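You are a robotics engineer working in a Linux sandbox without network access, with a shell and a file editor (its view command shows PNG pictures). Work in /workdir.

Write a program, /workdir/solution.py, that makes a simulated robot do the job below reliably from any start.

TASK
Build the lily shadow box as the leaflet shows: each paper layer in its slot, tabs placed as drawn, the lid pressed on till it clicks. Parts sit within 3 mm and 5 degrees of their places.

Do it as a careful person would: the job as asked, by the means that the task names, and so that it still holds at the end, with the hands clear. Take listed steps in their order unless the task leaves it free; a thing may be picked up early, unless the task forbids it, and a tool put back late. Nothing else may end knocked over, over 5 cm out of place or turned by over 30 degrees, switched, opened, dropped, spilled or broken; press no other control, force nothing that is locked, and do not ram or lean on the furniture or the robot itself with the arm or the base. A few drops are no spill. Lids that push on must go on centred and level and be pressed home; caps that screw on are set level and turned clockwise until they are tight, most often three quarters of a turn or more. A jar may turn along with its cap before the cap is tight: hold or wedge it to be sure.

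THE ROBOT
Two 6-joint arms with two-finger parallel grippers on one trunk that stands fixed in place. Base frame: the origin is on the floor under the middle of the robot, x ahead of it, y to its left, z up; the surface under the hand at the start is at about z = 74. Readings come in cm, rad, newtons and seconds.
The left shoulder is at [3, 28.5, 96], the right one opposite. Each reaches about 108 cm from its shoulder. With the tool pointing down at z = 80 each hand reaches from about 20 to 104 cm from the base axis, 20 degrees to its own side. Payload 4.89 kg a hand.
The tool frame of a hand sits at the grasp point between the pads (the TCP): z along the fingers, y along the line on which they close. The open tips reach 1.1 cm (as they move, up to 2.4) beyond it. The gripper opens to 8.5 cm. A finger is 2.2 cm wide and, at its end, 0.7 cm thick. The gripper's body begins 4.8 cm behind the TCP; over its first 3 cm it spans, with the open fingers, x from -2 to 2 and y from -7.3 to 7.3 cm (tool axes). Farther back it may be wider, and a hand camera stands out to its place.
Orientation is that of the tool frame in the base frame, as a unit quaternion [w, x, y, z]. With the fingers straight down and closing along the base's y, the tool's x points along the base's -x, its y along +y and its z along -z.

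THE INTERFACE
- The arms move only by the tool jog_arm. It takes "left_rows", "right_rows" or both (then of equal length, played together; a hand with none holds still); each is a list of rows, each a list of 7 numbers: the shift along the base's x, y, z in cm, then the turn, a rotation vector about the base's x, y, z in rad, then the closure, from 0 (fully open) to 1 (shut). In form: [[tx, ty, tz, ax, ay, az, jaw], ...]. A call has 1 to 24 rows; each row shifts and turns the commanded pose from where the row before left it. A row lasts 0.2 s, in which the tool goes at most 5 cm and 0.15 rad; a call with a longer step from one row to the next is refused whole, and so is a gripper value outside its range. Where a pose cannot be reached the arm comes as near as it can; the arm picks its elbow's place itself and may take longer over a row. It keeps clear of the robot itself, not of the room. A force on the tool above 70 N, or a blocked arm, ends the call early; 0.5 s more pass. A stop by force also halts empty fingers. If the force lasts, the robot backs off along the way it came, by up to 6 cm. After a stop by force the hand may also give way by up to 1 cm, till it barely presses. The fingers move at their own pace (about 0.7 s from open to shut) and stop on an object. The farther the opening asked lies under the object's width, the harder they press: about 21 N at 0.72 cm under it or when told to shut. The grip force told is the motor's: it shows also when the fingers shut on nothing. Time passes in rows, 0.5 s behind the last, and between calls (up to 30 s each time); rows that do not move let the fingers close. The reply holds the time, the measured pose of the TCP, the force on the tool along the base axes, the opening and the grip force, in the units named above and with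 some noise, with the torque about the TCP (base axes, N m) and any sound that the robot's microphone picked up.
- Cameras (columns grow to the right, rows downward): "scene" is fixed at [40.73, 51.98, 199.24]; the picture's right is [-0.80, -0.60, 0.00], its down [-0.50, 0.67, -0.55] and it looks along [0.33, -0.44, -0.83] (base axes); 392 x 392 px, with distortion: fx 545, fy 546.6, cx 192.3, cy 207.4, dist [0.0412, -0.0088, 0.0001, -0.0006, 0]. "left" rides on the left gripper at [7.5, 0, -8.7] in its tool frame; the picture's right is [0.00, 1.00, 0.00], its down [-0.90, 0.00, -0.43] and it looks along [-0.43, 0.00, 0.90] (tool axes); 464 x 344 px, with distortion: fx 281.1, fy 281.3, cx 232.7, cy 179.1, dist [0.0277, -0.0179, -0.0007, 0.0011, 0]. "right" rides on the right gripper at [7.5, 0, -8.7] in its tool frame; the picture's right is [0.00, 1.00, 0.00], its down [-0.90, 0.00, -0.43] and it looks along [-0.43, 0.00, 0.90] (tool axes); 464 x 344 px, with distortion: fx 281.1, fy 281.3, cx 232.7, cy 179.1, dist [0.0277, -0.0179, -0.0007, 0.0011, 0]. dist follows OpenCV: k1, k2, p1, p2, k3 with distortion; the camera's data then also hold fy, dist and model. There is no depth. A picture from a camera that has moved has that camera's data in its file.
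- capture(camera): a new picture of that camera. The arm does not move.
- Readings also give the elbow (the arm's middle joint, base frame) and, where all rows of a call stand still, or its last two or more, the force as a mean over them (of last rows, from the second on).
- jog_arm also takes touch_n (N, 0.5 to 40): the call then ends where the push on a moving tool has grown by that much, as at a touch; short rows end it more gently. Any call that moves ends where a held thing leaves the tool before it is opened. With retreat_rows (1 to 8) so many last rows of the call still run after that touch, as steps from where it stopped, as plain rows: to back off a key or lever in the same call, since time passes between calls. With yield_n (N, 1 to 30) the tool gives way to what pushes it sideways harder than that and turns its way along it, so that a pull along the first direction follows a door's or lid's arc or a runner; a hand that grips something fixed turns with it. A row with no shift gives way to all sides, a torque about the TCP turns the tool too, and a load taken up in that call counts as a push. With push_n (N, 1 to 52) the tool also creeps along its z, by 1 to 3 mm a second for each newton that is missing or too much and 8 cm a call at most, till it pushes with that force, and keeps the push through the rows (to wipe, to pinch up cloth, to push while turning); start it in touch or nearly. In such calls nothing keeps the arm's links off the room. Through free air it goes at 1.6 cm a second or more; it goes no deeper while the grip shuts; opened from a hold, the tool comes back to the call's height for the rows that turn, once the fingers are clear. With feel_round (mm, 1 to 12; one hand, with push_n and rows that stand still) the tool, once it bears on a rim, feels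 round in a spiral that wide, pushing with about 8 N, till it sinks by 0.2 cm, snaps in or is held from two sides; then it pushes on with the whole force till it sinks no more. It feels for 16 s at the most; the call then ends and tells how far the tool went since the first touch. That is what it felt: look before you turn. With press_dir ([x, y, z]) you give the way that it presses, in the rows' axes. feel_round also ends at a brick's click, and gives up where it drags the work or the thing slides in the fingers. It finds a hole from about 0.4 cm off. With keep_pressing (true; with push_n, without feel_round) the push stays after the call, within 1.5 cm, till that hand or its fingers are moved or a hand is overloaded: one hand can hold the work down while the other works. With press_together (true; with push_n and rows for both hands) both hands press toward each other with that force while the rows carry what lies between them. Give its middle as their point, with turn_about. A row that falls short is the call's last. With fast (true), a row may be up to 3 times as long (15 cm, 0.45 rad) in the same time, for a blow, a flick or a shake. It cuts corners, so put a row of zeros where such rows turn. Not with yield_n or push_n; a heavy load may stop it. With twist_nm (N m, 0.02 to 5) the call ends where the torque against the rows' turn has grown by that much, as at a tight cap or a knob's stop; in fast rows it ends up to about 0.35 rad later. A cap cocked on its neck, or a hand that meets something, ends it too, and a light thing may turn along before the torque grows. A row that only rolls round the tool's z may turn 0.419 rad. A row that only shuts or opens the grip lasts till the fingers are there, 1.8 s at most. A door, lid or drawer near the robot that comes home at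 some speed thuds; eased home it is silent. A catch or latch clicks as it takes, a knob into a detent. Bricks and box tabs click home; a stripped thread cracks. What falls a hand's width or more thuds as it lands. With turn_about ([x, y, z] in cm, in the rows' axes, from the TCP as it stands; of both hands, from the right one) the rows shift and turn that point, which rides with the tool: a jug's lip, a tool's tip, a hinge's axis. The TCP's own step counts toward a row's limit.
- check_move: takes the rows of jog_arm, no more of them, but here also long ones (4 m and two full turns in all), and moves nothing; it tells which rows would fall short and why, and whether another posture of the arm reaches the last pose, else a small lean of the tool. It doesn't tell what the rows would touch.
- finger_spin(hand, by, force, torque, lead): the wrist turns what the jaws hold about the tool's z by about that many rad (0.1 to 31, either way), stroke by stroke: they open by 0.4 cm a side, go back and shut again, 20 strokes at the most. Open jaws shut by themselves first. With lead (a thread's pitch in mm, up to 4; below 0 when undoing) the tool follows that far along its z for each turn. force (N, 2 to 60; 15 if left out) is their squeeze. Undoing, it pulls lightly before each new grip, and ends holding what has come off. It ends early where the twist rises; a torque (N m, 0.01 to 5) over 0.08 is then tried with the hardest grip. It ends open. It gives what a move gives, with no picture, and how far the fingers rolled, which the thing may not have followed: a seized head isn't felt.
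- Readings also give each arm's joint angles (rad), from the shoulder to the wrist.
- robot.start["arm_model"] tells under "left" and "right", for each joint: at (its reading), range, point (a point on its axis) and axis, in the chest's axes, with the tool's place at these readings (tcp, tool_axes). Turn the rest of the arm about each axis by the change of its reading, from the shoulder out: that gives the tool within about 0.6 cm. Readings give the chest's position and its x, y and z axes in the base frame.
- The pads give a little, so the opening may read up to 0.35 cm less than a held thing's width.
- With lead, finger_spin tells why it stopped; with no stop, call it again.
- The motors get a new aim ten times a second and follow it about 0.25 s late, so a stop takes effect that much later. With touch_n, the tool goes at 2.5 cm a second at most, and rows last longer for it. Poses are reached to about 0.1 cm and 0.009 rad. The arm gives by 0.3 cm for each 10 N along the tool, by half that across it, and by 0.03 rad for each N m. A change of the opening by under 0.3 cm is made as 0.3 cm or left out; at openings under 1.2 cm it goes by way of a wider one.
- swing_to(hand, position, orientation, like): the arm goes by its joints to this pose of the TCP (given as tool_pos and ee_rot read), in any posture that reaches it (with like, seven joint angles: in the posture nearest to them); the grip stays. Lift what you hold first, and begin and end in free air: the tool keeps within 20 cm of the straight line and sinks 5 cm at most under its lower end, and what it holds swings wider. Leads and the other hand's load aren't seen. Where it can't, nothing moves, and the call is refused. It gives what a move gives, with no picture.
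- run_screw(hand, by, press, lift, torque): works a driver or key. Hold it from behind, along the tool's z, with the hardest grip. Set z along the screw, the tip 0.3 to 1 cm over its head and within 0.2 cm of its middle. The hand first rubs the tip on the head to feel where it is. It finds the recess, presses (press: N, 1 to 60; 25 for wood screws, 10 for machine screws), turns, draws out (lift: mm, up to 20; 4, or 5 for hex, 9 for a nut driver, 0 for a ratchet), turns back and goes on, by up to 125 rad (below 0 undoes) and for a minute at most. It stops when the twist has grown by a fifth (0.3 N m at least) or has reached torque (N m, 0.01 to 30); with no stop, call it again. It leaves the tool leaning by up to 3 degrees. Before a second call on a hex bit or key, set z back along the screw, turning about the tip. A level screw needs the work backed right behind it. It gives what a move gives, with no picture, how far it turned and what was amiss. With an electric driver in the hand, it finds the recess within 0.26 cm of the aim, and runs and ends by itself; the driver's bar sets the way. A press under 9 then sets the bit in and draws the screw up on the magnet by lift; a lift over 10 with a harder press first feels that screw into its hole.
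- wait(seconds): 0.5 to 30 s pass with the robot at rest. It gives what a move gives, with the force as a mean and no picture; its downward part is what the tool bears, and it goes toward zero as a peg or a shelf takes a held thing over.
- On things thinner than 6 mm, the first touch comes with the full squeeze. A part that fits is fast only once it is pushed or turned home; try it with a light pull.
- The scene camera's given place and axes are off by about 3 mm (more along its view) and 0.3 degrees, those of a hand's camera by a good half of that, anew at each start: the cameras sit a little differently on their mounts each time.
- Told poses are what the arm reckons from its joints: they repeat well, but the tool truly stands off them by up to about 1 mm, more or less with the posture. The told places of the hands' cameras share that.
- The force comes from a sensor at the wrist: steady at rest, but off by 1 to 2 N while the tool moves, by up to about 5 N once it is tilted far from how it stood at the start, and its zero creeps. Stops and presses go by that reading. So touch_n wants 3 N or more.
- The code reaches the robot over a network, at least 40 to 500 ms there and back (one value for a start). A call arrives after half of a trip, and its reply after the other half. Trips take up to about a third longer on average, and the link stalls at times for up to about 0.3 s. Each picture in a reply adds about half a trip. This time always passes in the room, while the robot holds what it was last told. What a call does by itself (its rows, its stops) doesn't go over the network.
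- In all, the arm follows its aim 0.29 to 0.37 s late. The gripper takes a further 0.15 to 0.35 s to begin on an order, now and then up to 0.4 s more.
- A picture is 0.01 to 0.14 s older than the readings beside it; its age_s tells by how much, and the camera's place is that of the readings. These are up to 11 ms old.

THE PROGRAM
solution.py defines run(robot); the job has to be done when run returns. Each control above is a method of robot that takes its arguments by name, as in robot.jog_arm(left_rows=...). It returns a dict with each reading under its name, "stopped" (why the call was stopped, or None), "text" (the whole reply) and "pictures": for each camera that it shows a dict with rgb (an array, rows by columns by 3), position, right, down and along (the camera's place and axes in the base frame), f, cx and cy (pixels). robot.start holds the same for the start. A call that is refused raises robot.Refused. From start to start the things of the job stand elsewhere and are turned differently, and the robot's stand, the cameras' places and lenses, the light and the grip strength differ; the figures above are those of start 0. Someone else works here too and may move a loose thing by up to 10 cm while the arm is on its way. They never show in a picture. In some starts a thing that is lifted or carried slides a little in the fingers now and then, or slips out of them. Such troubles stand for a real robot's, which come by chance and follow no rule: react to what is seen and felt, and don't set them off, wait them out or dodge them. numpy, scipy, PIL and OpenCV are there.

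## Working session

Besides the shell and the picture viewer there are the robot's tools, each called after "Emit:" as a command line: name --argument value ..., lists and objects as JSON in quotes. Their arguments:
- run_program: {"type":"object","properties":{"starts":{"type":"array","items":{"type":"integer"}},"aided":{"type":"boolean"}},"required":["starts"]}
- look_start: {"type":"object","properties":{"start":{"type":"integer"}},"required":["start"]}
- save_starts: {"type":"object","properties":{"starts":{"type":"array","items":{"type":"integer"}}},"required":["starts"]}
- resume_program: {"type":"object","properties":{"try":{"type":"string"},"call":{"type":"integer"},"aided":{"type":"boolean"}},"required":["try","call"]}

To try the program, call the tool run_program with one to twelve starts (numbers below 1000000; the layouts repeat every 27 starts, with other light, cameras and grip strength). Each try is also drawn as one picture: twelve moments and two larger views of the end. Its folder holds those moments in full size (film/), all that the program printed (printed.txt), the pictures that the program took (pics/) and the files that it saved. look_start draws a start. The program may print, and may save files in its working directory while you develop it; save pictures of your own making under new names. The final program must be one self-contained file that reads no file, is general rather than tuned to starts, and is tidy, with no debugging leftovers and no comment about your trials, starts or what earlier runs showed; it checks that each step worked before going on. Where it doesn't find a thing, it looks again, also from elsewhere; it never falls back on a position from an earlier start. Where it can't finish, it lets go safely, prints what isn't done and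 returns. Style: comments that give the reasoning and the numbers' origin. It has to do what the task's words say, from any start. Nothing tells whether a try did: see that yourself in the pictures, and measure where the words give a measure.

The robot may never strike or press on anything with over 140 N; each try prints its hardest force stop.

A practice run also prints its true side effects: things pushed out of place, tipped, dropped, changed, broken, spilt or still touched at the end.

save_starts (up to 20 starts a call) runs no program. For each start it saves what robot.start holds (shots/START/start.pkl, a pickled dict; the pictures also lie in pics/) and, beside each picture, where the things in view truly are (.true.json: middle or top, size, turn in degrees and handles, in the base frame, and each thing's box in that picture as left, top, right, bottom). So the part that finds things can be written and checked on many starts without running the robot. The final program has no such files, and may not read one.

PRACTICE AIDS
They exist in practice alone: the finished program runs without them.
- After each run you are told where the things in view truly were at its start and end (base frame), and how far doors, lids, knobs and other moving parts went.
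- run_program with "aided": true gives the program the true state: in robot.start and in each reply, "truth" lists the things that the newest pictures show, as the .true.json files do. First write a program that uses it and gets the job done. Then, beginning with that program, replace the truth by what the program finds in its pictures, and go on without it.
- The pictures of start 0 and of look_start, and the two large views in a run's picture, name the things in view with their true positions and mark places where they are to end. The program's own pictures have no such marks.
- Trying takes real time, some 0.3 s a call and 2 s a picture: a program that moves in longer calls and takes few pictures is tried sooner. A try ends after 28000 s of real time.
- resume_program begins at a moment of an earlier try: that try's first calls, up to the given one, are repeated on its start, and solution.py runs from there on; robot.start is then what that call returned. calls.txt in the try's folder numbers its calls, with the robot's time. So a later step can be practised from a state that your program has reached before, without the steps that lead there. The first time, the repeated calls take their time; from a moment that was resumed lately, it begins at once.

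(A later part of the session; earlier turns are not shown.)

```bash
cd /workdir; cat src/30_vision.py
```

```text
# ----------------------------------------------------------------------------------------------
# Seeing: a coarse search by colour, then a fit of the parts' edges in one or more pictures.
# ----------------------------------------------------------------------------------------------
class Guess:
    """A pose to be fitted, with how far it may be off along and about its own axes (0: known)."""

    def __init__(self, T, spread=(0,) * 6):
        self.place(T, spread)

    def place(self, T, spread):
        self.prior, self.spread, self.change = T, np.array(spread, float), np.zeros(6)

    @property
    def T(self):
        return self.prior @ pose(self.change[:3], self.change[3:])


class Body(Guess):
    """A part at a guessed pose. After a fit, support is the share of its edges in view that were
    found where the pose puts them, and seen is the length of those in pixels."""

    def __init__(self, shape, T, spread=(0,) * 6):
        super().__init__(T, spread)
        self.shape, self.support, self.seen = shape, 0.0, 0.0


def gripper_solids(width):
    """Rough hull of a gripper in its tool frame: pads, finger links, body."""
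    tip, solids = tip_reach(width), [cuboid((2.0, 7.3), (-7.8, -4.8)), cuboid((4.0, 4.0), (-30, -9.5))]
    for sign in (1, -1):
        for half, thick, back in ((1.25, 0.9, -0.1), (1.6, 2.2, 1.7), (1.3, 4.0, 4.3)):
            corners = [-half, sign * width / 2, tip - 7.5], [half, sign * (width / 2 + thick), tip - back]
            solids.append(np.sort(corners, axis=0))
    return solids


CAMERA_SOLID = np.array([(2.0, -3.0, -12.0), (10.0, 3.0, -7.5)])


def tip_reach(width):
    """How far the finger tips stand beyond the TCP: 2.4 cm shut, 1.1 cm open, on an arc between."""
    return 2.4 - 1.3 * (width / 8.5) ** 2.5


def hidden(points, eye, T, solids):
    """Which of the points are hidden from the eye by cuboids given in the frame T."""
    back = inverse(T)
    points = apply(back, points)
    rays = apply(back, eye) - points + 1e-9
    out = np.zeros(len(points), bool)
    for low, high in solids:
        a, b = (low - points) / rays, (high - points) / rays
        enter, leave = np.minimum(a, b).max(axis=1), np.maximum(a, b).min(axis=1)
        out |= (enter < leave) & (leave > 0) & (enter < 1)
    return out


def sample(image, uv):
    uv = np.asarray(uv, np.float32)
    return cv2.remap(image, uv[..., 0], uv[..., 1], cv2.INTER_CUBIC, borderMode=cv2.BORDER_REPLICATE)


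class View:
    """A picture, its camera, and the grippers ([(tool pose, opening)]) that may be in the way."""

    def __init__(self, picture, mount, grippers):
        self.told = frame(picture["position"], np.array(picture["right"]), picture["along"])
        self.mount = mount                      # how the camera sits off its told place
        self.sway = Guess(np.eye(4))            # and how the arm does, in this one picture
        self.focal = np.array([picture["f"], picture.get("fy", picture["f"])])
        self.centre = np.array([picture["cx"], picture["cy"]])
        self.distortion = picture.get("dist", np.zeros(5))
        self.blockers = [(T, gripper_solids(width)) for T, width in grippers]
        rgb = np.asarray(picture["rgb"], np.float32) + 2
        self.size = np.array(rgb.shape[1::-1])
        self.image = rgb / self.table_colour(rgb)
        self.features = {}

    @property
    def T(self):
        return self.told @ self.mount.T @ self.sway.T

    def project(self, points):
        """Pixels of base-frame points, and which of them lie in the picture."""
        p = apply(inverse(self.T), points)
        depth = np.maximum(p[..., 2], 0.1)
        x, y = np.clip(p[..., 0] / depth, -1.5, 1.5), np.clip(p[..., 1] / depth, -1.5, 1.5)
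        k1, k2, p1, p2, k3 = self.distortion
        r2 = x * x + y * y
        radial = 1 + r2 * (k1 + r2 * (k2 + r2 * k3))
        uv = self.centre + self.focal * np.stack([x * radial + 2 * p1 * x * y + p2 * (r2 + 2 * x * x),
                                                  y * radial + p1 * (r2 + 2 * y * y) + 2 * p2 * x * y], -1)
        return uv, (p[..., 2] > 2) & ((uv > 2) & (uv < self.size - 3)).all(axis=-1)

    def sees(self, points, bodies=()):
        """Which points lie in the picture and behind neither a gripper nor one of the bodies."""
        ok = self.project(points)[1]
        for T, solids in self.blockers + [(b.T, b.shape.solids) for b in bodies]:
            ok[ok] = ~hidden(points[ok], self.T[:3, 3], T, solids)
        return ok

    def table_colour(self, rgb):
        """The commonest brownish colour where the table top is in the picture."""
        points = np.array([(x, y, TABLE_Z) for x in np.arange(62, 106, 0.7) for y in np.arange(-55, 55, 0.7)])
        uv, inside = self.project(points)
        uv = np.round(uv[inside]).astype(int)
        pixels = cv2.GaussianBlur(rgb, (0, 0), 1)
        pixels = pixels[uv[:, 1], uv[:, 0]] if len(uv) > 200 else pixels[::8, ::8].reshape(-1, 3)
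        logs = np.log(pixels)
        tints = np.column_stack([logs[:, 0] - logs[:, 1], logs[:, 2] - logs[:, 1], 0.2 * logs[:, 1]])
        brownish = (pixels[:, 1] > 60) & (pixels[:, 1] < 215) & (tints[:, 0] > 0.03) & (tints[:, 1] > -0.3)
        tints = tints[brownish] if brownish.sum() > 20 else tints
        mode = np.median(tints, axis=0)
        for _ in range(8):
            weights = np.exp(-((tints - mode) ** 2).sum(axis=1) / (2 * 0.04 ** 2)) + 1e-12
            mode = weights @ tints / weights.sum()
        return np.exp(5 * mode[2] + np.array([mode[0], 0, mode[1]])).astype(np.float32)

    def feature(self, name):
        """An image that is high where the picture is light, warm, cold, or of one of the COLOURS."""
        if not self.features:
            r, g, b = np.moveaxis(cv2.GaussianBlur(self.image, (0, 0), 0.6), -1, 0)
            warm = 3 * (r - b) / (r + b)
            self.features = {"light": np.minimum((g + b) / 2, 1.8), "warm": warm, "cold": -warm}
            tint = np.stack([np.log(r / g), np.log(b / g), np.log(g)], -1)
            odds = {}
            for colour, (rg, bg, level) in COLOURS.items():
                # Strong colours fade with blur and glare, so they get a wider range than pale ones.
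                spread = 0.06 + 0.22 * np.hypot(rg + 0.07, bg - 0.07)
                off = (tint - [rg, bg, np.log(level)]) / [spread, spread, 0.35]
                odds[colour] = np.exp(-0.5 * (off ** 2).sum(axis=-1))
            total = sum(odds.values()) + 0.02
            self.features.update({colour: (o / total).astype(np.float32) for colour, o in odds.items()})
            self.features["paper"] = sum(self.features[colour] for colour in TABS)
        return self.features[name]


def search(shape, views, base, half, angles, count=1, apart=2, cell=0.5):
    """Slide the shape's marks over the xy plane of `base` (+-half) and turn them about its z.
    Returns the best distinct places as [(score, pose)]."""
    margin = int(max(np.hypot(*p[:2]) for p, _, _ in shape.marks) / cell) + 2
    nx, ny = (int(h / cell) for h in half)
    xs, ys = (np.arange(-n - margin, n + margin + 1) * cell for n in (nx, ny))
    plane = np.stack([*np.meshgrid(xs, ys, indexing="ij"), np.zeros((len(xs), len(ys)))], -1)
    maps = {}
    for z in {p[2] for p, _, _ in shape.marks}:
        points = apply(base, plane + z * Z)
        looks = [(v, v.project(points)[0], v.sees(points.reshape(-1, 3)).reshape(plane.shape[:2])) for v in views]
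        seen = sum(ok.astype(np.float32) for _, _, ok in looks)
        for colour in {c for p, c, _ in shape.marks if p[2] == z}:
            # Out of sight counts as plain table.
            plain = float(colour in ("light", "table"))
            total = sum((sample(v.feature(colour), uv) - plain) * ok for v, uv, ok in looks)
            maps[z, colour] = total / np.maximum(seen, 1)
    scores = np.zeros((len(angles), 2 * nx + 1, 2 * ny + 1), np.float32)
    for score, angle in zip(scores, angles):
        turn = pose(turn=angle * Z)[:2, :2]
        for p, colour, weight in shape.marks:
            i, j = margin + np.round(turn @ p[:2] / cell).astype(int)
            score += weight * maps[p[2], colour][i:i + 2 * nx + 1, j:j + 2 * ny + 1]
    found, apart = [], int(apart / cell)
    for _ in range(count):
        k, i, j = np.unravel_index(scores.argmax(), scores.shape)
        found.append((float(scores[k, i, j]), base @ pose(((i - nx) * cell, (j - ny) * cell, 0), angles[k] * Z)))
        scores[:, max(i - apart, 0):i + apart + 1, max(j - apart, 0):j + apart + 1] = -9
    return found


def find_edges(view, body, others, reach):
    """Look across each visible edge sample of the body, within reach pixels, for the edge in the
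    picture. Returns the samples' points, outward normals in the picture, the offsets found along
    these, their weights (0 where nothing was found) and the edge length that each stands for."""
    shape, T = body.shape, body.T
    points = apply(T, shape.edges[:, 0])
    along, face1, face2 = (shape.edges[:, k] @ T[:3, :3].T for k in (1, 2, 3))
    to_eye = view.T[:3, 3] - points
    to_eye /= np.linalg.norm(to_eye, axis=1, keepdims=True)
    shows1, shows2 = (face1 * to_eye).sum(axis=1), (face2 * to_eye).sum(axis=1)
    use = np.where(shape.creases, shows1 > 0.15, shows1 * shows2 < 0)
    use[use] = view.sees((points + 0.06 * (face1 + face2) + 0.3 * to_eye)[use], [body, *others])
    outward = np.where(shape.creases[:, None], face2, face1 + face2)[use]
    points, along, cues = points[use], along[use], shape.cues[use]
    if not len(points):
        return points, np.zeros((0, 2)), *np.zeros((3, 0))
    uv = view.project(points)[0]
    tangent = view.project(points + 0.4 * along)[0] - uv
    length = np.linalg.norm(tangent, axis=1)
    tangent /= length[:, None] + 1e-9
    normal = tangent[:, ::-1] * [1, -1]
    normal *= np.sign(((view.project(points + 0.1 * outward)[0] - uv) * normal).sum(axis=1))[:, None]

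    offsets = np.arange(-reach - 1, reach + 1.01, 0.5)
    lines = [uv[:, None] + offsets[:, None] * normal[:, None] + s * tangent[:, None] for s in (-1.2, 0, 1.2)]
    if reach > 2:       # far from the answer, only an edge of the right kind will do
        profile = np.zeros(lines[0].shape[:2])
        for cue in set(cues):
            profile[cues == cue] = np.mean([sample(view.feature(cue), line[cues == cue]) for line in lines], axis=0)
        slope = profile[:, :-2] - profile[:, 2:]
    else:               # near it, the plain colour change places the edge without bias
        profile = np.mean([sample(view.image, line) for line in lines], axis=0)
        slope = np.linalg.norm(profile[:, :-2] - profile[:, 2:], axis=-1)
    offsets = offsets[2:-2]
    before, middle, after = slope[:, :-2], slope[:, 1:-1], slope[:, 2:]
    peaks = np.where((middle >= before) & (middle > after), middle, 0) * np.exp(-(offsets / reach) ** 2 / 2)
    best = np.arange(len(points)), peaks.argmax(axis=1)
    before, middle, after = before[best], middle[best], after[best]
    offset = offsets[best[1]] + np.clip(0.25 * (after - before) / (2 * middle - before - after + 1e-9), -0.5, 0.5)
    weight = np.clip((peaks[best] - 0.025) / 0.1, 0, 1)     # camera grain gives slopes up to about 0.025
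    return points, normal, offset, weight, np.minimum(length, 5)


def fit(views, bodies, scenery=(), reaches=(8, 6, 4, 3, 2, 1.5, 1.5)):
    """Move the bodies and cameras, as far as their spreads allow, till the bodies' edges lie on
    the pictures' (robust Gauss-Newton). The scenery only hides things."""
    guesses = list({id(g): g for g in [*bodies, *(v.mount for v in views), *(v.sway for v in views)]}.values())
    column = {id(g): slice(6 * k, 6 * k + 6) for k, g in enumerate(guesses)}
    stiffness = np.concatenate([1 / np.maximum(g.spread, 1e-7) ** 2 for g in guesses])
    for reach in reaches:
        rows, offsets, weights, lengths, owners = [], [], [], [], []
        for view, (index, body) in itertools.product(views, enumerate(bodies)):
            others = [b for b in [*bodies, *scenery] if b is not body]
            points, normal, offset, weight, length = find_edges(view, body, others, reach)
            seen, own = apply(inverse(view.T), points), apply(inverse(body.T), points)
            # How the edge moves along its normal in the picture as the point moves before the camera.
            pull = np.column_stack([normal, -(normal * seen[:, :2]).sum(axis=1) / seen[:, 2]])
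            pull *= view.focal[0] / seen[:, 2:]
            own_pull = pull @ view.T[:3, :3].T @ body.T[:3, :3]
            row = np.zeros((len(points), len(stiffness)))
            row[:, column[id(body)]] = np.hstack([own_pull, np.cross(own, own_pull)])
            row[:, column[id(view.mount)]] = row[:, column[id(view.sway)]] = -np.hstack([pull, np.cross(seen, pull)])
            for table, values in zip((rows, offsets, weights, lengths, owners),
                                     (row, offset, weight, length, np.full(len(points), index))):
                table.append(values)
        rows, offsets, weights, lengths, owners = map(np.concatenate, (rows, offsets, weights, lengths, owners))
        so_far, move = np.concatenate([g.change for g in guesses]), np.zeros(len(stiffness))
        for scale in np.geomspace(reach, 0.25 * reach, 5):
            trust = weights * lengths / (1 + ((offsets - rows @ move) / scale) ** 2) ** 2
            move = np.linalg.solve((rows.T * trust) @ rows + np.diag(stiffness),
                                   rows.T @ (trust * offsets) - stiffness * so_far)
        for g in guesses:
            g.change = g.change + move[column[id(g)]]
    hits = (np.abs(offsets - rows @ move) < 0.7) * np.minimum(2 * weights, 1) * lengths
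    for index, body in enumerate(bodies):
        body.seen = hits[owners == index].sum()
        body.support = body.seen / max(lengths[owners == index].sum(), 1)


def window_in_front(views, box, scenery):
    """Above 0 if the window is on the side of the box that its pose calls the front. Across the
    window's border the colour changes by 0.3 of the table's or more, on the back wall by 0.1 at most."""
    border = [((sign * WINDOW_HALF, z), (-sign, 0)) for sign in (1, -1) for z in np.linspace(2.6, 10.2, 10)]
    border += [((x, WINDOW_BOTTOM), (0, 1)) for x in np.linspace(-5, 5, 12)]
    spots, inward = np.moveaxis(np.array(border), 1, 0)
    vote = 0.0
    for view, sign, y in itertools.product(views, (1, -1), (BOX_HALF[1] + 0.05, BOX_INNER[1] - 0.05)):
        pair = [apply(box.T, np.insert(spots + d * inward, 1, -sign * y, axis=1)) for d in (0.45, -0.4)]
        inside, outside = (sample(view.image, view.project(points)[0][None])[0] for points in pair)
        seen = view.sees(pair[0], [box, *scenery]) & view.sees(pair[1], [box, *scenery])
        vote += sign * (np.minimum(np.linalg.norm(inside - outside, axis=1), 0.4) - 0.2)[seen].sum()
    return vote


def table_edges(views):
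    """The x of the table's front edge and the y of its right and left edges, as far as they are in view."""
    xs, ys = np.arange(44, 90, 0.5), np.arange(-75, 75, 0.5)
    points = np.stack([*np.meshgrid(xs, ys, indexing="ij"), np.full((len(xs), len(ys)), TABLE_Z)], -1)
    bare = np.max([sample(v.feature("table"), v.project(points)[0])
                   * v.sees(points.reshape(-1, 3)).reshape(points.shape[:2]) for v in views], axis=0)
    rows = np.median(bare[:, np.abs(ys) < 50], axis=1)
    front = xs[2 + (rows[4:] - rows[:-4]).argmax()]
    columns = np.percentile(bare[(xs > front) & (xs < front + 20)], 80, axis=0)
    return front, *ys[columns > 0.6 * np.median(columns)][[0, -1]]
```

```bash
cd /workdir; cat src/40_arm.py src/50_plan.py
```

```text
# ----------------------------------------------------------------------------------------------
# The arms. Link lengths are those of robot.start["arm_model"]; the two arms mirror each other.
# ----------------------------------------------------------------------------------------------
SIDE = {"left": 1.0, "right": -1.0}
ARM_BASE, UPPER_ARM, FOREARM, WRIST_ASIDE, WRIST_LINK, TOOL_LENGTH = (6.0, 42.0, 96.0), 42.5, 39.2, 13.4, 10.0, 24.2
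ROLL_LIMIT = 2.95       # the last joint ends at 3.05
FULL_OPEN = 8.5
CAMERA = frame((7.5, 0, -8.7), Y, (-0.43, 0, 0.90))     # a hand's camera in its tool frame
CLEAR_Z = 96.0          # an empty hand at this height passes 5 cm over the tabs


class Trouble(Exception):
    """Something that keeps the job from going on."""


class Slipped(Exception):
    """A thing has left the fingers."""


def posture(hand, T):
    """For tool poses, elbow up: the reach to spare (cm, below 0 if out of reach) and the last joint's angle."""
    side, z = SIDE[hand], T[..., :3, 2]
    wx, wy, wz = np.moveaxis(T[..., :3, 3] - TOOL_LENGTH * z - np.multiply(ARM_BASE, (1, side, 1)), -1, 0)
    out = np.sqrt(np.maximum(wx ** 2 + wy ** 2 - WRIST_ASIDE ** 2, 1e-6))
    heading = np.arctan2(wy, wx) + side * np.arctan2(WRIST_ASIDE, out)
    c, s = np.cos(heading), np.sin(heading)
    # The wrist's link is square to the tool and lies in the arm's plane.
    pitch = np.arctan2(z[..., 0] * c + z[..., 1] * s, -z[..., 2])
    link = np.stack([np.cos(pitch) * c, np.cos(pitch) * s, np.sin(pitch)], -1)
    span = np.hypot(out - WRIST_LINK * np.cos(pitch), wz - WRIST_LINK * np.sin(pitch))
    roll = -side * np.arctan2((link * T[..., :3, 1]).sum(-1), -(link * T[..., :3, 0]).sum(-1))
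    return UPPER_ARM + FOREARM - span, roll


def spare_reach(hand, T):
    """The reach to spare at tool poses; -99 where the wrist can't roll that far."""
    spare, roll = posture(hand, np.asarray(T))
    return np.where(np.abs(roll) < ROLL_LIMIT, spare, -99)


def looking(eye, target, right=Y):
    """Tool pose that puts the hand's camera at eye, looking at target."""
    return frame(eye, np.asarray(right, float), np.subtract(target, eye)) @ inverse(CAMERA)


class Arm:
    def __init__(self, rig, name):
        self.rig, self.name, self.side = rig, name, SIDE[name]
        self.closure = 0.0
        self.mount = Guess(np.eye(4))       # how its camera sits off the told place

    @property
    def T(self):
        w, x, y, z = self.rig.reply[self.name + "_ee_rot"]
        return pose(self.rig.reply[self.name + "_tool_pos"], Rotation.from_quat([x, y, z, w]).as_rotvec())

    @property
    def width(self):
        return self.rig.reply[self.name + "_grip_width"]

    @property
    def force(self):
        return np.array(self.rig.reply[self.name + "_contact_force"])

    @property
    def other(self):
        return next(arm for arm in self.rig.arms.values() if arm is not self)

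    def jog(self, rows, **options):
        """Play rows of shift and turn; returns why they were stopped, or None."""
        rows = [[*map(float, row), self.closure] for row in rows]
        for first in range(0, len(rows), 24):
            if self.rig.call("jog_arm", **{self.name + "_rows": rows[first:first + 24]}, **options)["stopped"]:
                if "left the tool" in self.rig.reply["stopped"]:
                    raise Slipped(self)
                return self.rig.reply["stopped"]
        return None

    def line(self, start, goal, shift, turn):
        """Poses along a straight line, eased at both ends. The last joint is run from its angle at
        the start to that at the goal, so the wrist never tries to roll through its stop."""
        rolls = [posture(self.name, T)[1] for T in (start, goal)]
        bare = [T @ pose(turn=self.side * roll * Z) for T, roll in zip((start, goal), rolls)]
        way, swing = step(*bare)
        angle = np.linalg.norm(swing) + abs(rolls[1] - rolls[0])
        count = int(1.25 * max(np.linalg.norm(way) / shift, angle / turn)) + 1
        poses = []
        for t in np.linspace(0, 1, count + 1)[1:]:
            t = 0.5 * t + 0.5 * t * t * (3 - 2 * t)
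            T = pose(turn=t * swing) @ bare[0] @ pose(turn=-self.side * (rolls[0] + t * (rolls[1] - rolls[0])) * Z)
            T[:3, 3] = start[:3, 3] + t * way
            poses.append(T)
        return poses

    def follow(self, poses, **options):
        """Go through the poses, one a row, and come to rest. Returns why the arm was stopped, or None."""
        poses = [self.T, *poses, poses[-1]]
        return self.jog([np.concatenate(step(a, b)) for a, b in zip(poses, poses[1:])], **options)

    def move(self, *goals, shift=4.5, turn=0.14, **options):
        """Go in straight lines through the goals, by at most `shift` cm and `turn` rad a row."""
        poses = [self.T]
        for goal in goals:
            poses += self.line(poses[-1], goal, shift, turn)
        return self.follow(poses[1:], **options)

    def raised(self, T, height):
        """The pose at that height at least, drawn toward the shoulder as far as the reach needs."""
        T = shifted(T, max(height - T[2, 3], 0) * Z)
        while posture(self.name, T)[0] < 0.3:
            T = shifted(T, 0.5 * unit([*(np.multiply(ARM_BASE, (1, self.side, 1)) - T[:3, 3])[:2], 0]))
        return T

    def travel(self, goal, height=CLEAR_Z, **options):
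        """Up to the height, across, and down to the goal. Returns why the arm was stopped, or None."""
        over = [self.raised(T, height) for T in (self.T, goal) if T[2, 3] < height - 0.2]
        return self.move(*over, goal, **options)

    def park(self):
        """Out of the other arm's way and the cameras' view, in front of the table."""
        goal = frame((52, 42 * self.side, 110), -X, -Z)
        if gap(self.T, goal)[0] > 1:
            self.travel(goal)

    def set_opening(self, width):
        closure = float(np.clip(1 - width / FULL_OPEN, 0, 1))
        if closure != self.closure:
            self.closure = closure
            self.jog(np.zeros((1, 6)))
            self.jog(np.zeros((2, 6)))

    def holds(self, thickness):
        return self.closure == 1 and abs(self.width - thickness) < 0.25

    def grasp(self, goal, thickness):
        """Feel the way to the goal and shut on something that thick; else back off again."""
        back, opening = self.T, FULL_OPEN * (1 - self.closure)
        self.move(goal, shift=1, touch_n=6)
        if gap(self.T, goal)[0] < 0.4:
            self.set_opening(0)
            if self.holds(thickness):
                return True
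            self.set_opening(opening)
        self.move(back, shift=2)
        return False


class Rig:
    """The robot with its latest readings."""

    def __init__(self, robot):
        self.robot, self.reply = robot, robot.start
        self.arms = {name: Arm(self, name) for name in SIDE}

    def call(self, control, **arguments):
        self.reply = getattr(self.robot, control)(**arguments)
        return self.reply

    def look(self, camera):
        picture = self.robot.capture(camera=camera)["pictures"][camera]
        mount = self.arms[camera].mount if camera in self.arms else Guess(np.eye(4))
        return View(picture, mount, [(arm.T, arm.width) for arm in self.arms.values()])


# ----------------------------------------------------------------------------------------------
# Where to take hold of things and where to put them. A place is (x, y, yaw) on the table.
# A grip is the tool's pose in the frame of the thing that it holds.
# ----------------------------------------------------------------------------------------------
RIM_RISE = BOX_HEIGHT - BOX_FLOOR       # a layer this far above home has its foot level with the rim
WALL_THICK = 0.91                       # a long wall of the box with its band
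LID_GRIPS = [frame((0, 0, LID_HEIGHT + 0.5 + tip_reach(2 * HANDLE_HALF[1])), sign * X, -Z) for sign in (1, -1)]


def on_table(places):
    x, y, yaw = np.moveaxis(np.asarray(places, float), -1, 0)
    c, s, o = np.cos(yaw), np.sin(yaw), np.zeros_like(yaw)
    return np.moveaxis(np.array([[c, -s, o, x], [s, c, o, y], [o, o, o + 1, o + TABLE_Z], [o, o, o, o + 1]]),
                       (0, 1), (-2, -1))


def place_of(T):
    return np.array([T[0, 3], T[1, 3], yaw_of(T)])


def all_places(xs, ys, yaws):
    return np.array(list(itertools.product(xs, ys, yaws)))


def extent(half, yaw):
    """Half the length and width of a rectangle that is turned by yaw."""
    c, s = np.abs(np.cos(yaw)), np.abs(np.sin(yaw))
    return half[0] * c + half[1] * s, half[0] * s + half[1] * c


def apart(places, half, other, other_half):
    """Gap between rectangles, along the axis that parts them best; below 0 where they overlap."""
    dx, dy, turn = np.moveaxis(places - other, -1, 0)
    gaps = []
    for yaw, own, far in ((places[..., 2], half, other_half), (other[2], other_half, half)):
        offsets = dx * np.cos(yaw) + dy * np.sin(yaw), dy * np.cos(yaw) - dx * np.sin(yaw)
        gaps += [np.abs(d) - a - b for d, a, b in zip(offsets, own, extent(far, turn))]
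    return np.max(gaps, axis=0)


def room(places, half, obstacles, table):
    """Least gap of a footprint to the obstacles ([(place, half)]) and to the table's front and side edges."""
    (front, right, left), (hx, hy) = table, extent(half, places[..., 2])
    edges = [places[..., 0] - hx - front, places[..., 1] - hy - right, left - places[..., 1] - hy]
    return np.min(edges + [apart(places, half, *obstacle) for obstacle in obstacles], axis=0)


def leg(a, b, count):
    """Places from a (left out) to b."""
    return a[..., None, :] + (b - a)[..., None, :] * np.linspace(0, 1, count + 1)[1:, None]


def fine_path(*places):
    """Places through the given ones, no more than 0.8 cm and 0.05 rad apart."""
    legs = [leg(a, b, int(max(np.hypot(*(b - a)[:2]) / 0.8, abs(b - a)[2] / 0.05)) + 1)
            for a, b in zip(places, places[1:])]
    return np.concatenate([[places[0]], *legs])


def tab_grip(name):
    """From above, the tips 0.5 cm over the layer's frame, 0.3 cm aside to clear the tab that went in
    before. The camera is on the tab's side, from where it sees down the layer's near edge."""
    return frame((TABS[name] - 0.3, 0.5 - TAB_HEIGHT + tip_reach(0), 0), np.sign(TABS[name]) * X, -Y)


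def out_of_rack(name, T):
    """The tool's way with the layer at T out of the rack, in the rack's frame. Past the rail it rises
    with a slant to the front, into the gap between the layers, because the reach shrinks with height."""
    grip = T @ tab_grip(name)
    return [grip, shifted(grip, (0, 0, 2.2)), shifted(grip, (0, -3, LAYER_HEIGHT + 1.5))]


def over_box(name, rise):
    """The tool's pose in the box's frame with the layer this far above home."""
    return shifted(in_box(name), rise * Z) @ tab_grip(name)


def leaning_grips(point, tilt, depth):
    """Grips on a plate along x that lean by tilt in its plane, with the tips that far beyond the point.
    Of a leaning tool, the camera is on the upper side."""
    z = np.array([np.sin(tilt), 0, -np.cos(tilt)])
    signs = [np.sign(tilt)] if tilt else [1, -1]
    return [frame(point + (depth - tip_reach(1)) * z, sign * X, z) for sign in signs]


def wall_grips():
    """Grips on a long wall of the box, across its band, each with its hand and its drawback:
    off the middle the box hangs askew, and a leaning tool, which adds reach, is nearer to things."""
    y = BOX_INNER[1] + WALL_THICK / 2
    return [(hand, grip, abs(x) + 8 * abs(tilt))
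            for hand, x, sign, tilt in itertools.product(SIDE, (0, 3, -3), (1, -1), (0, 0.3, -0.3, 0.6, -0.6))
            for grip in leaning_grips((x, sign * y, np.mean(BAND_Z)), tilt, 1.9)]


def rail_grips(hand, rack):
    """Grips on the outer ends of a rack's rails, from the side so that the hand clears the layers."""
    sign = np.sign(SIDE[hand] * rack.T[1, 0])
    return [(hand, grip, abs(place - 1.5)) for place in range(4)
            for grip in leaning_grips((6 * sign, in_rack(place)[1, 3], RAIL_TOP - 0.3), -0.9 * sign, 0)]


def hand_room(poses, width, bodies):
    """Least distance between a gripper at these poses and the bodies."""
    hull = np.array([point for low, high in gripper_solids(width) + [CAMERA_SOLID] for point in
                     itertools.product(*(np.linspace(a, b, int((b - a) / 1.5) + 2) for a, b in zip(low, high)))])
    points = np.concatenate([apply(T, hull) for T in poses])
    points = np.concatenate([points[points[:, 2] < CLEAR_Z], [[0, 0, 0]]])
    return min(np.linalg.norm(np.maximum(np.maximum(low - own, own - high), 0), axis=1).min()
               for body in bodies for own in [apply(inverse(body.T), points)] for low, high in body.shape.solids)


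def choose_grip(grips, path, width, bodies):
    """The hand and grip that can follow the path farthest, and for how many of its places."""
    options = []
    for hand, grip, drawback in grips:
        poses = on_table(path) @ grip
        spare, roll = posture(hand, poses)
        able = (spare > 0.7) & (np.abs(np.unwrap(roll)) < ROLL_LIMIT)
        count = np.append(able, False).argmin()
        if count > 1 and spare_reach(hand, poses[0] @ pose((0, 0, -6))) > 0:
            options.append((-count, drawback - min(spare[:count].min(), 4), hand, grip))
    for count, _, hand, grip in sorted(options, key=lambda option: option[:2]):
        poses = on_table(path[:-count]) @ grip
        if hand_room([*poses[::4], poses[-1], poses[0] @ pose((0, 0, -4))], width, bodies) > 1:
            return hand, grip, -count
    raise Trouble("no hand can get hold of it")


def plan_drag(start, reach, obstacles, table):
    """The shortest straight way for a rack to a place where reach(places) is ample."""
    goals = start + all_places(np.arange(-20, 0.1, 1), np.arange(-10, 10.1, 1), (-0.2, 0, 0.2))
    gaps = room(leg(start, goals, 8), RACK_HALF, obstacles, table)
    able = (reach(goals) > 2) & (gaps.min(axis=1) > min(1, room(start, RACK_HALF, obstacles, table) - 0.1))
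    cost = np.linalg.norm((goals - start) * (1, 1, 30), axis=1) + 2 * np.maximum(2.5 - gaps, 0).mean(axis=1)
    if not able.any():
        raise Trouble("there is no room to pull the rack within reach")
    return fine_path(start, goals[able][cost[able].argmin()])


def plan_box(start, reach, obstacles, keep_free, table):
    """A way for the box to a place where reach(places) is ample, square to the robot if it can be:
    there the layers' tight fit across the box rests on joints that stand still while they go in."""
    skews = np.radians([-30, -15, 0, 15, 30])
    goals = all_places(table[0] + np.arange(7, 26, 1.5), np.arange(-26, 27, 2), [*(skews - np.pi / 2), *(skews + np.pi / 2)])
    goals[:, 2] = start[2] + wrap(goals[:, 2] - start[2])
    spare, gaps = reach(goals), room(goals, BAND_HALF, obstacles + keep_free, table)
    worth = (np.minimum(spare, 5) + np.minimum(gaps, 4) - 5 * np.abs(np.cos(goals[:, 2]))
             - np.linalg.norm((goals - start) * (0.05, 0.05, 0.5), axis=1))
    worth[(spare < 1.5) | (gaps < 1.5)] = -np.inf
    # The leaflet stands behind, so the box never swings farther back than it stood.
    back = max(start[0] + extent(BAND_HALF, start[2])[0] + 0.2, WORK_DEPTH)
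    least = min(0.8, room(start, BAND_HALF, obstacles, table) - 0.1)
    for goal in goals[np.argsort(-worth)[:min(np.isfinite(worth).sum(), 40)]]:
        vias = all_places(np.linspace(start[0], goal[0], 5), (start[1] + goal[1]) / 2 + np.arange(-14, 15, 2),
                          np.linspace(start[2], goal[2], 5))
        paths = np.concatenate([leg(start, vias, 12), leg(vias, goal, 12)], axis=1)
        gaps = room(paths, BAND_HALF, obstacles, table)
        able = (gaps > least).all(axis=1) & (paths[..., 0] + extent(BAND_HALF, paths[..., 2])[0] < back).all(axis=1)
        length = sum(np.linalg.norm((vias - end) * (1, 1, 8), axis=1) for end in (start, goal))
        cost = 0.1 * length + (np.maximum(3 - gaps, 0) ** 2).mean(axis=1)
        if able.any():
            return fine_path(start, vias[able][cost[able].argmin()], goal)
    raise Trouble("there is no way for the box to a place that both hands reach")


def plan_lid(start, obstacles, table):
    """A hand, a grip and a free place to set the lid aside."""
    goals = all_places(table[0] + np.arange(6, 27, 2), np.arange(-54, 55, 2), np.radians(np.arange(0, 360, 45)))
    gaps = room(goals, LID_HALF, obstacles, table)
    options = []
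    for hand, grip in itertools.product(SIDE, LID_GRIPS):
        spare = np.minimum(*(spare_reach(hand, on_table(p) @ shifted(grip, 12 * Z)) for p in (start, goals)))
        cost = np.linalg.norm(goals[:, :2] - start[:2], axis=1) + 3 * np.abs(wrap(goals[:, 2] - start[2]))
        cost += 10 * np.maximum(6 - gaps, 0) + 5 * np.maximum(4 - spare, 0) + 1e3 * ((gaps < 1.5) | (spare < -1))
        options.append((cost.min(), hand, grip, goals[cost.argmin()]))
    cost, *choice = min(options, key=lambda option: option[0])
    if cost > 1e3:
        raise Trouble("there is no place to set the lid aside")
    return choice
```

```bash
cd /workdir; cat src/60_job.py dev/hook.py
```

```text
# ----------------------------------------------------------------------------------------------
# The job.
# ----------------------------------------------------------------------------------------------
ON_TABLE = (0.6, 0.6, 0.05, 0, 0, 0.05)             # spreads of a thing that stands on the table,
IN_RACK = (0.25, 0.05, 0.4, 0.03, 0.02, 0)          # of a layer that leans in its rail,
IN_HAND = (0.5, 0.3, 0.08, 0.01, 0.01, 0.08)        # of one that can slide between the pads,
MOUNT = (0.2, 0.2, 0.4, 0.004, 0.004, 0.004)        # of a camera on its mount,
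SWAY = (0.07, 0.07, 0.07, 0.0007, 0.0007, 0.0007)   # and of the arm under it
FOUND = 0.55        # a part that is where the fit puts it has a support of 0.7 or more


class Rack(Body):
    def __init__(self, T):
        super().__init__(rack_shape(range(4)), T, ON_TABLE)
        self.layers = {}                # name: the layer's pose in the rack's frame
        self.pulled = np.zeros(3)       # how far the robot has moved it

    @property
    def hand(self):
        return "left" if self.T[1, 3] > 0 else "right"

    def contents(self):
        return [Body(LAYERS[name], self.T @ T, IN_RACK) for name, T in self.layers.items()]

    def ways_out(self):
        return np.array([T for name in self.layers for T in out_of_rack(name, self.layers[name])])

    def reach(self, places):
        return spare_reach(self.hand, on_table(places)[..., None, :, :] @ self.ways_out()).min(axis=-1)


class Job:
    def __init__(self, robot):
        self.rig = Rig(robot)
        self.arms = self.rig.arms
        self.box = self.lid = self.table = None
        self.racks, self.built = [], []

    # ---- what stands where -------------------------------------------------------------------

    def bodies(self, but=None):
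        """All that stands on the table, without one thing and what it holds."""
        bodies = [self.lid] if but is not self.lid else []
        if but is not self.box:
            bodies += [self.box, *self.layers_in_box()]
        return bodies + [body for rack in self.racks if rack is not but for body in (rack, *rack.contents())]

    def layers_in_box(self):
        return [Body(LAYERS[name], self.box.T @ in_box(name)) for name in self.built]

    def footprints(self, *things):
        return [(place_of(thing.T), RACK_HALF if thing in self.racks else BAND_HALF) for thing in things]

    def look(self, arm, goal=None):
        if goal is not None:
            arm.travel(goal)
        view = self.rig.look(arm.name)
        view.sway = Guess(np.eye(4), SWAY)
        return view

    def overview(self, higher=0):
        """Pictures of the whole table, two by each hand."""
        views = []
        for arm in self.arms.values():
            arm.other.park()
            arm.set_opening(FULL_OPEN)
            for eye, target in (((58, 30, 120), (79, 28, TABLE_Z)), ((62, 8, 118), (86, 6, TABLE_Z))):
                eye = np.add(eye, (higher, -higher, higher))
                views.append(self.look(arm, looking(eye * (1, arm.side, 1), np.multiply(target, (1, arm.side, 1)))))
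            arm.park()
        return views

    def survey(self):
        """Find everything, from further viewpoints if need be."""
        for arm in self.arms.values():
            arm.mount = Guess(np.eye(4), MOUNT)
        views = []
        for higher in (0, 6, -5):
            views += self.overview(higher)
            if self.find_all(views):
                self.table = table_edges(views)
                self.survey_views = views
                for arm in self.arms.values():
                    arm.mount = Guess(arm.mount.T)
                return
        raise Trouble("the box, the lid and two racks with eight layers are not all to be seen")

    def find_all(self, views):
        area = pose((80, 0, TABLE_Z)), (22, 54), np.radians(np.arange(-180, 0, 5))
        self.box, self.lid = (Body(shape, search(shape, views, *area)[0][1], ON_TABLE) for shape in (box_shape(), lid_shape()))
        self.racks = [Rack(T) for _, T in search(rack_shape(range(4)), views, *area, count=2, apart=14)]
        # Share the colours out among the places in the racks. The layers of a rack all face one way.
        slots = list(itertools.product(self.racks, range(4)))
        facings = np.eye(4), pose(turn=np.pi * Y)
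        scores = np.array([[[search(LAYERS[name], views, rack.T @ in_rack(place) @ facing, (0.5, 0.5), [0])[0][0]
                             for facing in facings] for name in TABS] for rack, place in slots])
        colours = linear_sum_assignment(-scores.max(axis=2))[1]
        scores = scores[range(8), colours].reshape(2, 4, 2)
        for (rack, place), colour in zip(slots, colours):
            facing = facings[scores[self.racks.index(rack)].sum(axis=0).argmax()]
            rack.layers[list(TABS)[colour]] = in_rack(place) @ facing
        layers = [layer for rack in self.racks for layer in rack.contents()]
        fit(views, [self.box, self.lid, *self.racks], layers)
        self.face_window(views)
        return scores.max(axis=2).min() > 0.05 and all(b.support > FOUND for b in (self.box, self.lid, *self.racks))

    def face_window(self, views):
        """Box and lid look alike from both ends, but for the window."""
        vote = window_in_front(views, self.box, self.bodies(but=self.box))
        log('window vote',vote)
        if vote < 0:
            self.box.place(self.box.T @ pose(turn=np.pi * Z), ON_TABLE)

    def find_again(self, thing, views):
        """Fit a thing where it last stood, else look for it as far off as someone may have put it."""
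        last = on_table(place_of(thing.T))
        if thing in self.racks:
            thing.shape = rack_shape([round(T[1, 3] / RACK_PITCH + 1.5) for T in thing.layers.values()])

        def guesses():
            yield last
            for _, T in search(thing.shape, views, last, (13, 13), np.radians(np.arange(-80, 81, 5)), count=3):
                yield T

        for T in guesses():
            thing.place(T, ON_TABLE)
            held = thing.contents() if thing in self.racks else self.layers_in_box() if thing is self.box else []
            fit(views, [thing], held + self.bodies(but=thing))
            log('  find',self.nm(thing),place_of(thing.T),'moved %.2f'%gap(last,thing.T)[0],'sup %.2f seen %.0f'%(thing.support,thing.seen),self.err(thing))
            if thing.support > FOUND and thing.seen > 100:
                return True
        thing.place(last, ON_TABLE)
        return False

    def locate(self, thing, arm):
        """Look at a thing from where the hand is, else from above, else from all round.
        Returns whether it stands within 1 cm of where it was thought to."""
        last = thing.T
        if self.find_again(thing, [self.look(arm)]):
            return gap(last, thing.T)[0] < 1 and gap(last, thing.T)[1] < 0.1
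        above = looking(last[:3, 3] + (-16, 4 * arm.side, 42), last[:3, 3])
        if not (self.find_again(thing, [self.look(arm, above)]) or self.find_again(thing, self.overview())):
            raise Trouble("a part is no longer to be seen")
        return False

    # ---- making room: the arms reach only the near part of the table from straight above -----

    def slide(self, thing, path, grips, thickness, lift):
        """Move box or rack along the path, as far as one grip allows. Returns how far it went."""
        opening = thickness + 2.2
        hand, grip, count = choose_grip(grips, path, opening, self.bodies(but=thing))
        arm, back = self.arms[hand], pose((0, 0, -6))
        log('slide',self.nm(thing),hand,count,len(path),path[0],path[-1])
        arm.other.park()
        arm.set_opening(opening)
        arm.travel(arm.raised(thing.T @ grip @ pose((0, 0, -16)), 0))
        arm.move(thing.T @ grip @ back, shift=2, touch_n=8)
        in_place = self.locate(thing, arm)
        before = place_of(thing.T)
        if in_place and arm.grasp(thing.T @ grip, thickness):
            poses = [shifted(T, lift * Z) @ grip for T in [thing.T, *on_table(path[1:count])]]
            arm.follow(poses, touch_n=20)
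            arm.move(shifted(arm.T, (poses[-1][2, 3] - lift - arm.T[2, 3]) * Z), shift=0.3)
            thing.place(arm.T @ inverse(grip), ON_TABLE)
            arm.set_opening(opening)
            arm.move(arm.raised(arm.T @ back, 0), shift=2)
            self.locate(thing, arm)
        if arm.T[2, 3] < CLEAR_Z:
            arm.move(arm.raised(arm.T @ pose((0, 0, -10)), 0))
        moved = place_of(thing.T) - before
        return np.array([*moved[:2], wrap(moved[2])])

    def take_lid(self, arm, grip):
        arm.other.park()
        arm.set_opening(4.5)
        arm.travel(shifted(self.lid.T @ grip, 6 * Z))
        if not (self.locate(self.lid, arm) and arm.grasp(self.lid.T @ grip, 2 * HANDLE_HALF[1])):
            return False
        return True

    def clear_lid(self, zones):
        """Set the lid aside if it lies in one of the zones ([(place, half)])."""
        for _ in range(4):
            if min(apart(place_of(self.lid.T), LID_HALF, *zone) for zone in zones) > 1.4:
                return
            # A rack that is yet to be pulled nearer needs room for that, and for the hand at its side.
            later = [(place_of(rack.T) - (3, 0, 0), np.add(RACK_HALF, (7, 3))) for rack in self.racks
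                     if rack.layers and rack.reach(place_of(rack.T)) < 1]
            hand, grip, goal = plan_lid(place_of(self.lid.T), zones + later + self.footprints(self.box, *self.racks), self.table)
            arm = self.arms[hand]
            log('lid aside',hand,goal)
            if self.take_lid(arm, grip):
                goal = on_table(goal) @ grip
                arm.travel(shifted(goal, 1.5 * Z), height=goal[2, 3] + 16.5, shift=3)
                arm.move(goal, shift=0.5, touch_n=6)
                self.lid.place(arm.T @ inverse(grip), ON_TABLE)
                arm.set_opening(4.5)
                arm.move(shifted(goal, 8 * Z), shift=2)
                self.locate(self.lid, arm)
        raise Trouble("the lid can't be got out of the way")

    def box_reach(self, places):
        return np.min([spare_reach(rack.hand, on_table(places) @ over_box(name, RIM_RISE + 2.5))
                       for rack in self.racks for name in rack.layers], axis=0)

    def bring_box(self):
        """Draw the box to where both hands reach it."""
        for _ in range(6):
            start = place_of(self.box.T)
            if self.box_reach(start) > 1.5 and abs(np.cos(start[2])) < 0.6:
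                return
            path = plan_box(start, self.box_reach, self.footprints(*self.racks), [], self.table)
            self.clear_lid([(place, BAND_HALF) for place in path[::-2]])
            self.slide(self.box, path, wall_grips(), WALL_THICK, lift=0.5)
        raise Trouble("the box can't be brought within reach")

    def pull_rack(self, rack, path):
        self.clear_lid([(place, RACK_HALF) for place in path[::-2]])
        rack.pulled += self.slide(rack, path, rail_grips(rack.hand, rack), 2 * RAIL_HALF[1], lift=0)

    def bring_rack(self, rack):
        for _ in range(5):
            start = place_of(rack.T)
            if rack.reach(start) > 0.7:
                return
            others = self.footprints(self.box, *(other for other in self.racks if other is not rack))
            self.pull_rack(rack, plan_drag(start, rack.reach, others, self.table))
        raise Trouble("a rack can't be brought within reach")

    def put_rack_back(self, rack):
        for _ in range(4):
            if np.hypot(*rack.pulled[:2]) < 2 and abs(rack.pulled[2]) < 0.2:
                return
            start = place_of(rack.T)
            self.pull_rack(rack, fine_path(start, start - rack.pulled))
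        raise Trouble("a rack is not back in its place")

    # ---- the layers --------------------------------------------------------------------------

    def watch_pose(self, arm):
        """From here a hand sees the rim and, between its open fingers, the face of what is held over it."""
        middle = self.box.T[:3, 3] + BOX_HEIGHT * Z
        return looking(middle + (-26, 7 * arm.side, 16), middle + 3 * Z)

    def calibrate(self):
        """Fit the cameras' mounts to the box as seen with the wrists rolled to several angles."""
        views = []
        for arm in self.arms.values():
            arm.other.park()
            arm.set_opening(FULL_OPEN)
            arm.mount = Guess(np.eye(4), MOUNT)
            for sign in (1, -1):
                views.append(self.look(arm, self.box.T @ frame((2 * sign, 0, 26), sign * X, -Z)))
            views.append(self.look(arm, self.watch_pose(arm)))
        found = self.find_again(self.box, views)
        log('mounts',[a.mount.change for a in self.arms.values()])
        for arm in self.arms.values():
            arm.mount = Guess(arm.mount.T)
        if not found:
            raise Trouble("the box is not where it was put")
        self.face_window(views)

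    def take_layer(self, name):
        """Returns the arm that has lifted the layer out of its rack."""
        rack = next(rack for rack in self.racks if name in rack.layers)
        for _ in range(5):
            self.bring_rack(rack)
            arm = self.arms[rack.hand]
            arm.other.park()
            arm.set_opening(2.6)
            way = out_of_rack(name, rack.layers[name])
            arm.travel(arm.raised(rack.T @ shifted(way[0], 4 * Z), 0))
            if self.locate(rack, arm) and arm.grasp(rack.T @ way[0], LAYER_THICK):
                log('  took',name,arm.width,arm.force)
                del rack.layers[name]
                arm.move(rack.T @ way[1], shift=1)
                arm.move(rack.T @ way[2], shift=3)
                return arm
        raise Trouble(f"the {name} layer can't be gripped")

    def sight_layer(self, name, arm, grip):
        """Fit the held layer and the box in the pictures of both hands. Returns the grip as it now is."""
        views = [self.look(arm), self.look(arm.other)]
        layer = Body(LAYERS[name], arm.T @ inverse(grip), IN_HAND)
        self.box.place(on_table(place_of(self.box.T)), ON_TABLE)
        fit(views, [self.box, layer], self.layers_in_box())
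        log('  sight',name,'box %.2f layer %.2f'%(self.box.support,layer.support),self.box.change[[0,1,5]],layer.change,'off',self.layer_off(name,layer.T))
        return inverse(layer.T) @ arm.T

    def layer_off(self, name, T):
        """How far the layer's foot is from home, across the box, upward and toward the window, at its worse corner."""
        corners = np.array([(sign * LAYER_HALF, -LAYER_HEIGHT, 0) for sign in (1, -1)])
        off = apply(inverse(self.box.T @ in_box(name)) @ T, corners) - corners
        return off[np.abs(off).argmax(axis=0), range(3)]

    def insert_layer(self, name, arm):
        grip = tab_grip(name)

        def over(rise):
            return self.box.T @ shifted(in_box(name), rise * Z) @ grip

        def off():
            return self.layer_off(name, arm.T @ inverse(grip))

        arm.travel(over(RIM_RISE + 2.8), height=arm.T[2, 3], shift=3)
        arm.other.set_opening(FULL_OPEN)
        arm.other.travel(self.watch_pose(arm.other))
        grip = self.sight_layer(name, arm, grip)
        for attempt in range(6):
            arm.move(over(RIM_RISE + 0.6), shift=1, touch_n=5)
            grip = self.sight_layer(name, arm, grip)
            for _ in range(5):
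                log('    off',off())
                if abs(off()[0]) < 0.05 and abs(off()[2]) < 0.1:
                    break
                arm.move(over(RIM_RISE + 0.6))
            arm.move(shifted(arm.T, -2.2 * Z), shift=0.3, touch_n=5)
            log('    entered',off(),arm.force)
            grip = self.sight_layer(name, arm, grip)
            if off()[1] < RIM_RISE - 0.8 and abs(off()[2]) < 0.35:
                break
            arm.move(shifted(arm.T, (RIM_RISE + 1 - off()[1]) * Z), shift=1)
        else:
            raise Trouble(f"the {name} layer doesn't go into its slot")
        arm.other.park()
        for _ in range(3):
            arm.move(over(-0.15), shift=0.6, touch_n=6)
            log('    down',off(),arm.force)
            if off()[1] < 0.3:
                break
        arm.set_opening(1.3)
        arm.move(shifted(arm.T, 8 * Z), shift=2)
        self.built.append(name)

    # ---- the lid -----------------------------------------------------------------------------

    def close_lid(self):
        seat = pose(BAND_Z[1] * Z)
        for _ in range(4):
            options = [(min(spare_reach(hand, [self.lid.T @ shifted(grip, 12 * Z), self.box.T @ end @ shifted(grip, 15 * Z)]).min(), 6)
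                        - abs(posture(hand, self.box.T @ end @ grip)[1] - posture(hand, self.lid.T @ grip)[1]), hand, grip, end)
                       for hand in SIDE for grip in LID_GRIPS for end in (np.eye(4), pose(turn=np.pi * Z))]
            _, hand, grip, end = max(options, key=lambda option: option[0])
            arm = self.arms[hand]
            if self.take_lid(arm, grip):
                break
        else:
            raise Trouble("the lid can't be gripped")

        def over(rise):
            return shifted(self.box.T @ end @ seat, rise * Z) @ grip

        arm.travel(over(3.5), height=over(4.5)[2, 3], shift=3)
        arm.other.set_opening(FULL_OPEN)
        arm.other.travel(self.watch_pose(arm.other))
        for rise in (1.3, 1.3, 1.3):
            views = [self.look(arm), self.look(arm.other)]
            self.lid.place(arm.T @ inverse(grip), (0.4, 0.15, 0.2, 0.01, 0.04, 0.01))
            self.box.place(on_table(place_of(self.box.T)), ON_TABLE)
            fit(views, [self.box, self.lid], self.layers_in_box())
            grip = inverse(self.lid.T) @ arm.T
            log('  lid',self.box.support,self.lid.support,self.lid.change,step(over(0),arm.T))
            arm.move(over(rise), shift=1, touch_n=5)
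        arm.move(over(-0.2), shift=0.3, touch_n=6)
        log('  lid touch',step(over(0),arm.T),arm.force)
        arm.jog(np.zeros((10, 6)), push_n=25)
        log('  lid pressed',step(over(0),arm.T),arm.force)
        arm.set_opening(4.5)
        arm.move(shifted(arm.T, 8 * Z), shift=2)
        self.lid.place(self.box.T @ end @ seat, ON_TABLE)

    def build(self):
        self.survey()
        self.bring_box()
        self.calibrate()
        for name in TABS:
            try:
                self.insert_layer(name, self.take_layer(name))
            except Slipped as e:
                arm = e.args[0]
                log('SLIPPED',name,arm.T[:3,3]); self.rig.call('wait',seconds=2); self.look(arm); self.rig.look('scene')
                arm.set_opening(FULL_OPEN); self.overview()
        self.close_lid()
        for rack in self.racks:
            self.put_rack_back(rack)
        for arm in self.arms.values():
            arm.park()


def run(robot):
    job = Job(robot)
    try:
        job.build()
    except Trouble as trouble:
        print("Not done:", trouble)
# ---- development hooks (not part of the final program) ----
import pickle,sys,traceback
np.set_printoptions(precision=2, suppress=True, linewidth=200)
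SPY=None
LOG=open("log.txt","w") if "robot" not in "" and __import__("os").getcwd()!="/workdir" else None
def log(*a): print("%3d"%SPY.n,*a,flush=True,file=LOG)
class Spy:
    def __init__(s,r): s.r=r; s.start=r.start; s.Refused=r.Refused; s.shots=[]; s.last=r.start; s.truth=r.start.get('truth'); s.n=0; s.known={}
    def __getattr__(s,k):
        f=getattr(s.r,k)
        def g(**a):
            r=f(**a); s.n+=1
            if k=='capture':
                s.truth=r.get('truth')
                fr=sys._getframe(3); tag=fr.f_code.co_name+'<'+fr.f_back.f_code.co_name
                s.shots.append(dict(r['pictures'][a['camera']],cam=a['camera'],tag=tag,call=s.n,truth=r.get('truth'),read={k:v for k,v in s.last.items() if k not in('pictures','text','arm_model','truth')}))
                for t in s.truth or []:
                    n=t['name']
                    if 'rack' in n: n='rack '+('left' if t['centre'][1]>-3 else 'right')
                    o=s.known.get(n)
                    if o and (np.linalg.norm(np.subtract(o['centre'],t['centre']))>1 or abs(o['tilt']-t['tilt'])>5) and not(n.endswith('layer') and t['tilt']<4): log('      TRUTH',n,o['centre'],'->',t['centre'],t['yaw'],t['tilt'])
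                    s.known[n]=t
            elif k!='check_move':
                s.last=r
                if r['stopped']: log('   [stopped: %s]'%r['stopped'][:100])
                for l in r['text'].split('\n'):
                    if not l.startswith('stopped') and any(w in l for w in ('out of reach','sound','heard','clear of','click','thud','short')): log('   [%s]'%l[:200])
            return r
        return g
    def save(s): pickle.dump(s.shots,open('shots.pkl','wb'))
def trueT(t):
    c=np.array(t['centre']); T=pose(c,np.radians(t['yaw'])*Z)
    if 'layer' in t['name']: return T@pose((0,0,6.8))@UPRIGHT
    return T@pose((0,0,-t['size'][2]/2))
def _nm(self,b): return 'shadow box' if b is self.box else 'shadow box lid' if b is self.lid else 'rack '+b.hand
def _err(self,b):
    t=SPY.known.get(_nm(self,b))
    if not t: return ''
    d=place_of(b.T)-place_of(trueT(t)); d[2]=np.degrees(wrap(2*d[2])/2); return 'err %s'%d
Job.nm=_nm; Job.err=_err
_run=run
def run(robot):
    global SPY
    SPY=Spy(robot)
    try: _run(SPY)
    except Exception: traceback.print_exc(file=sys.stdout)
    finally: SPY.save()
```

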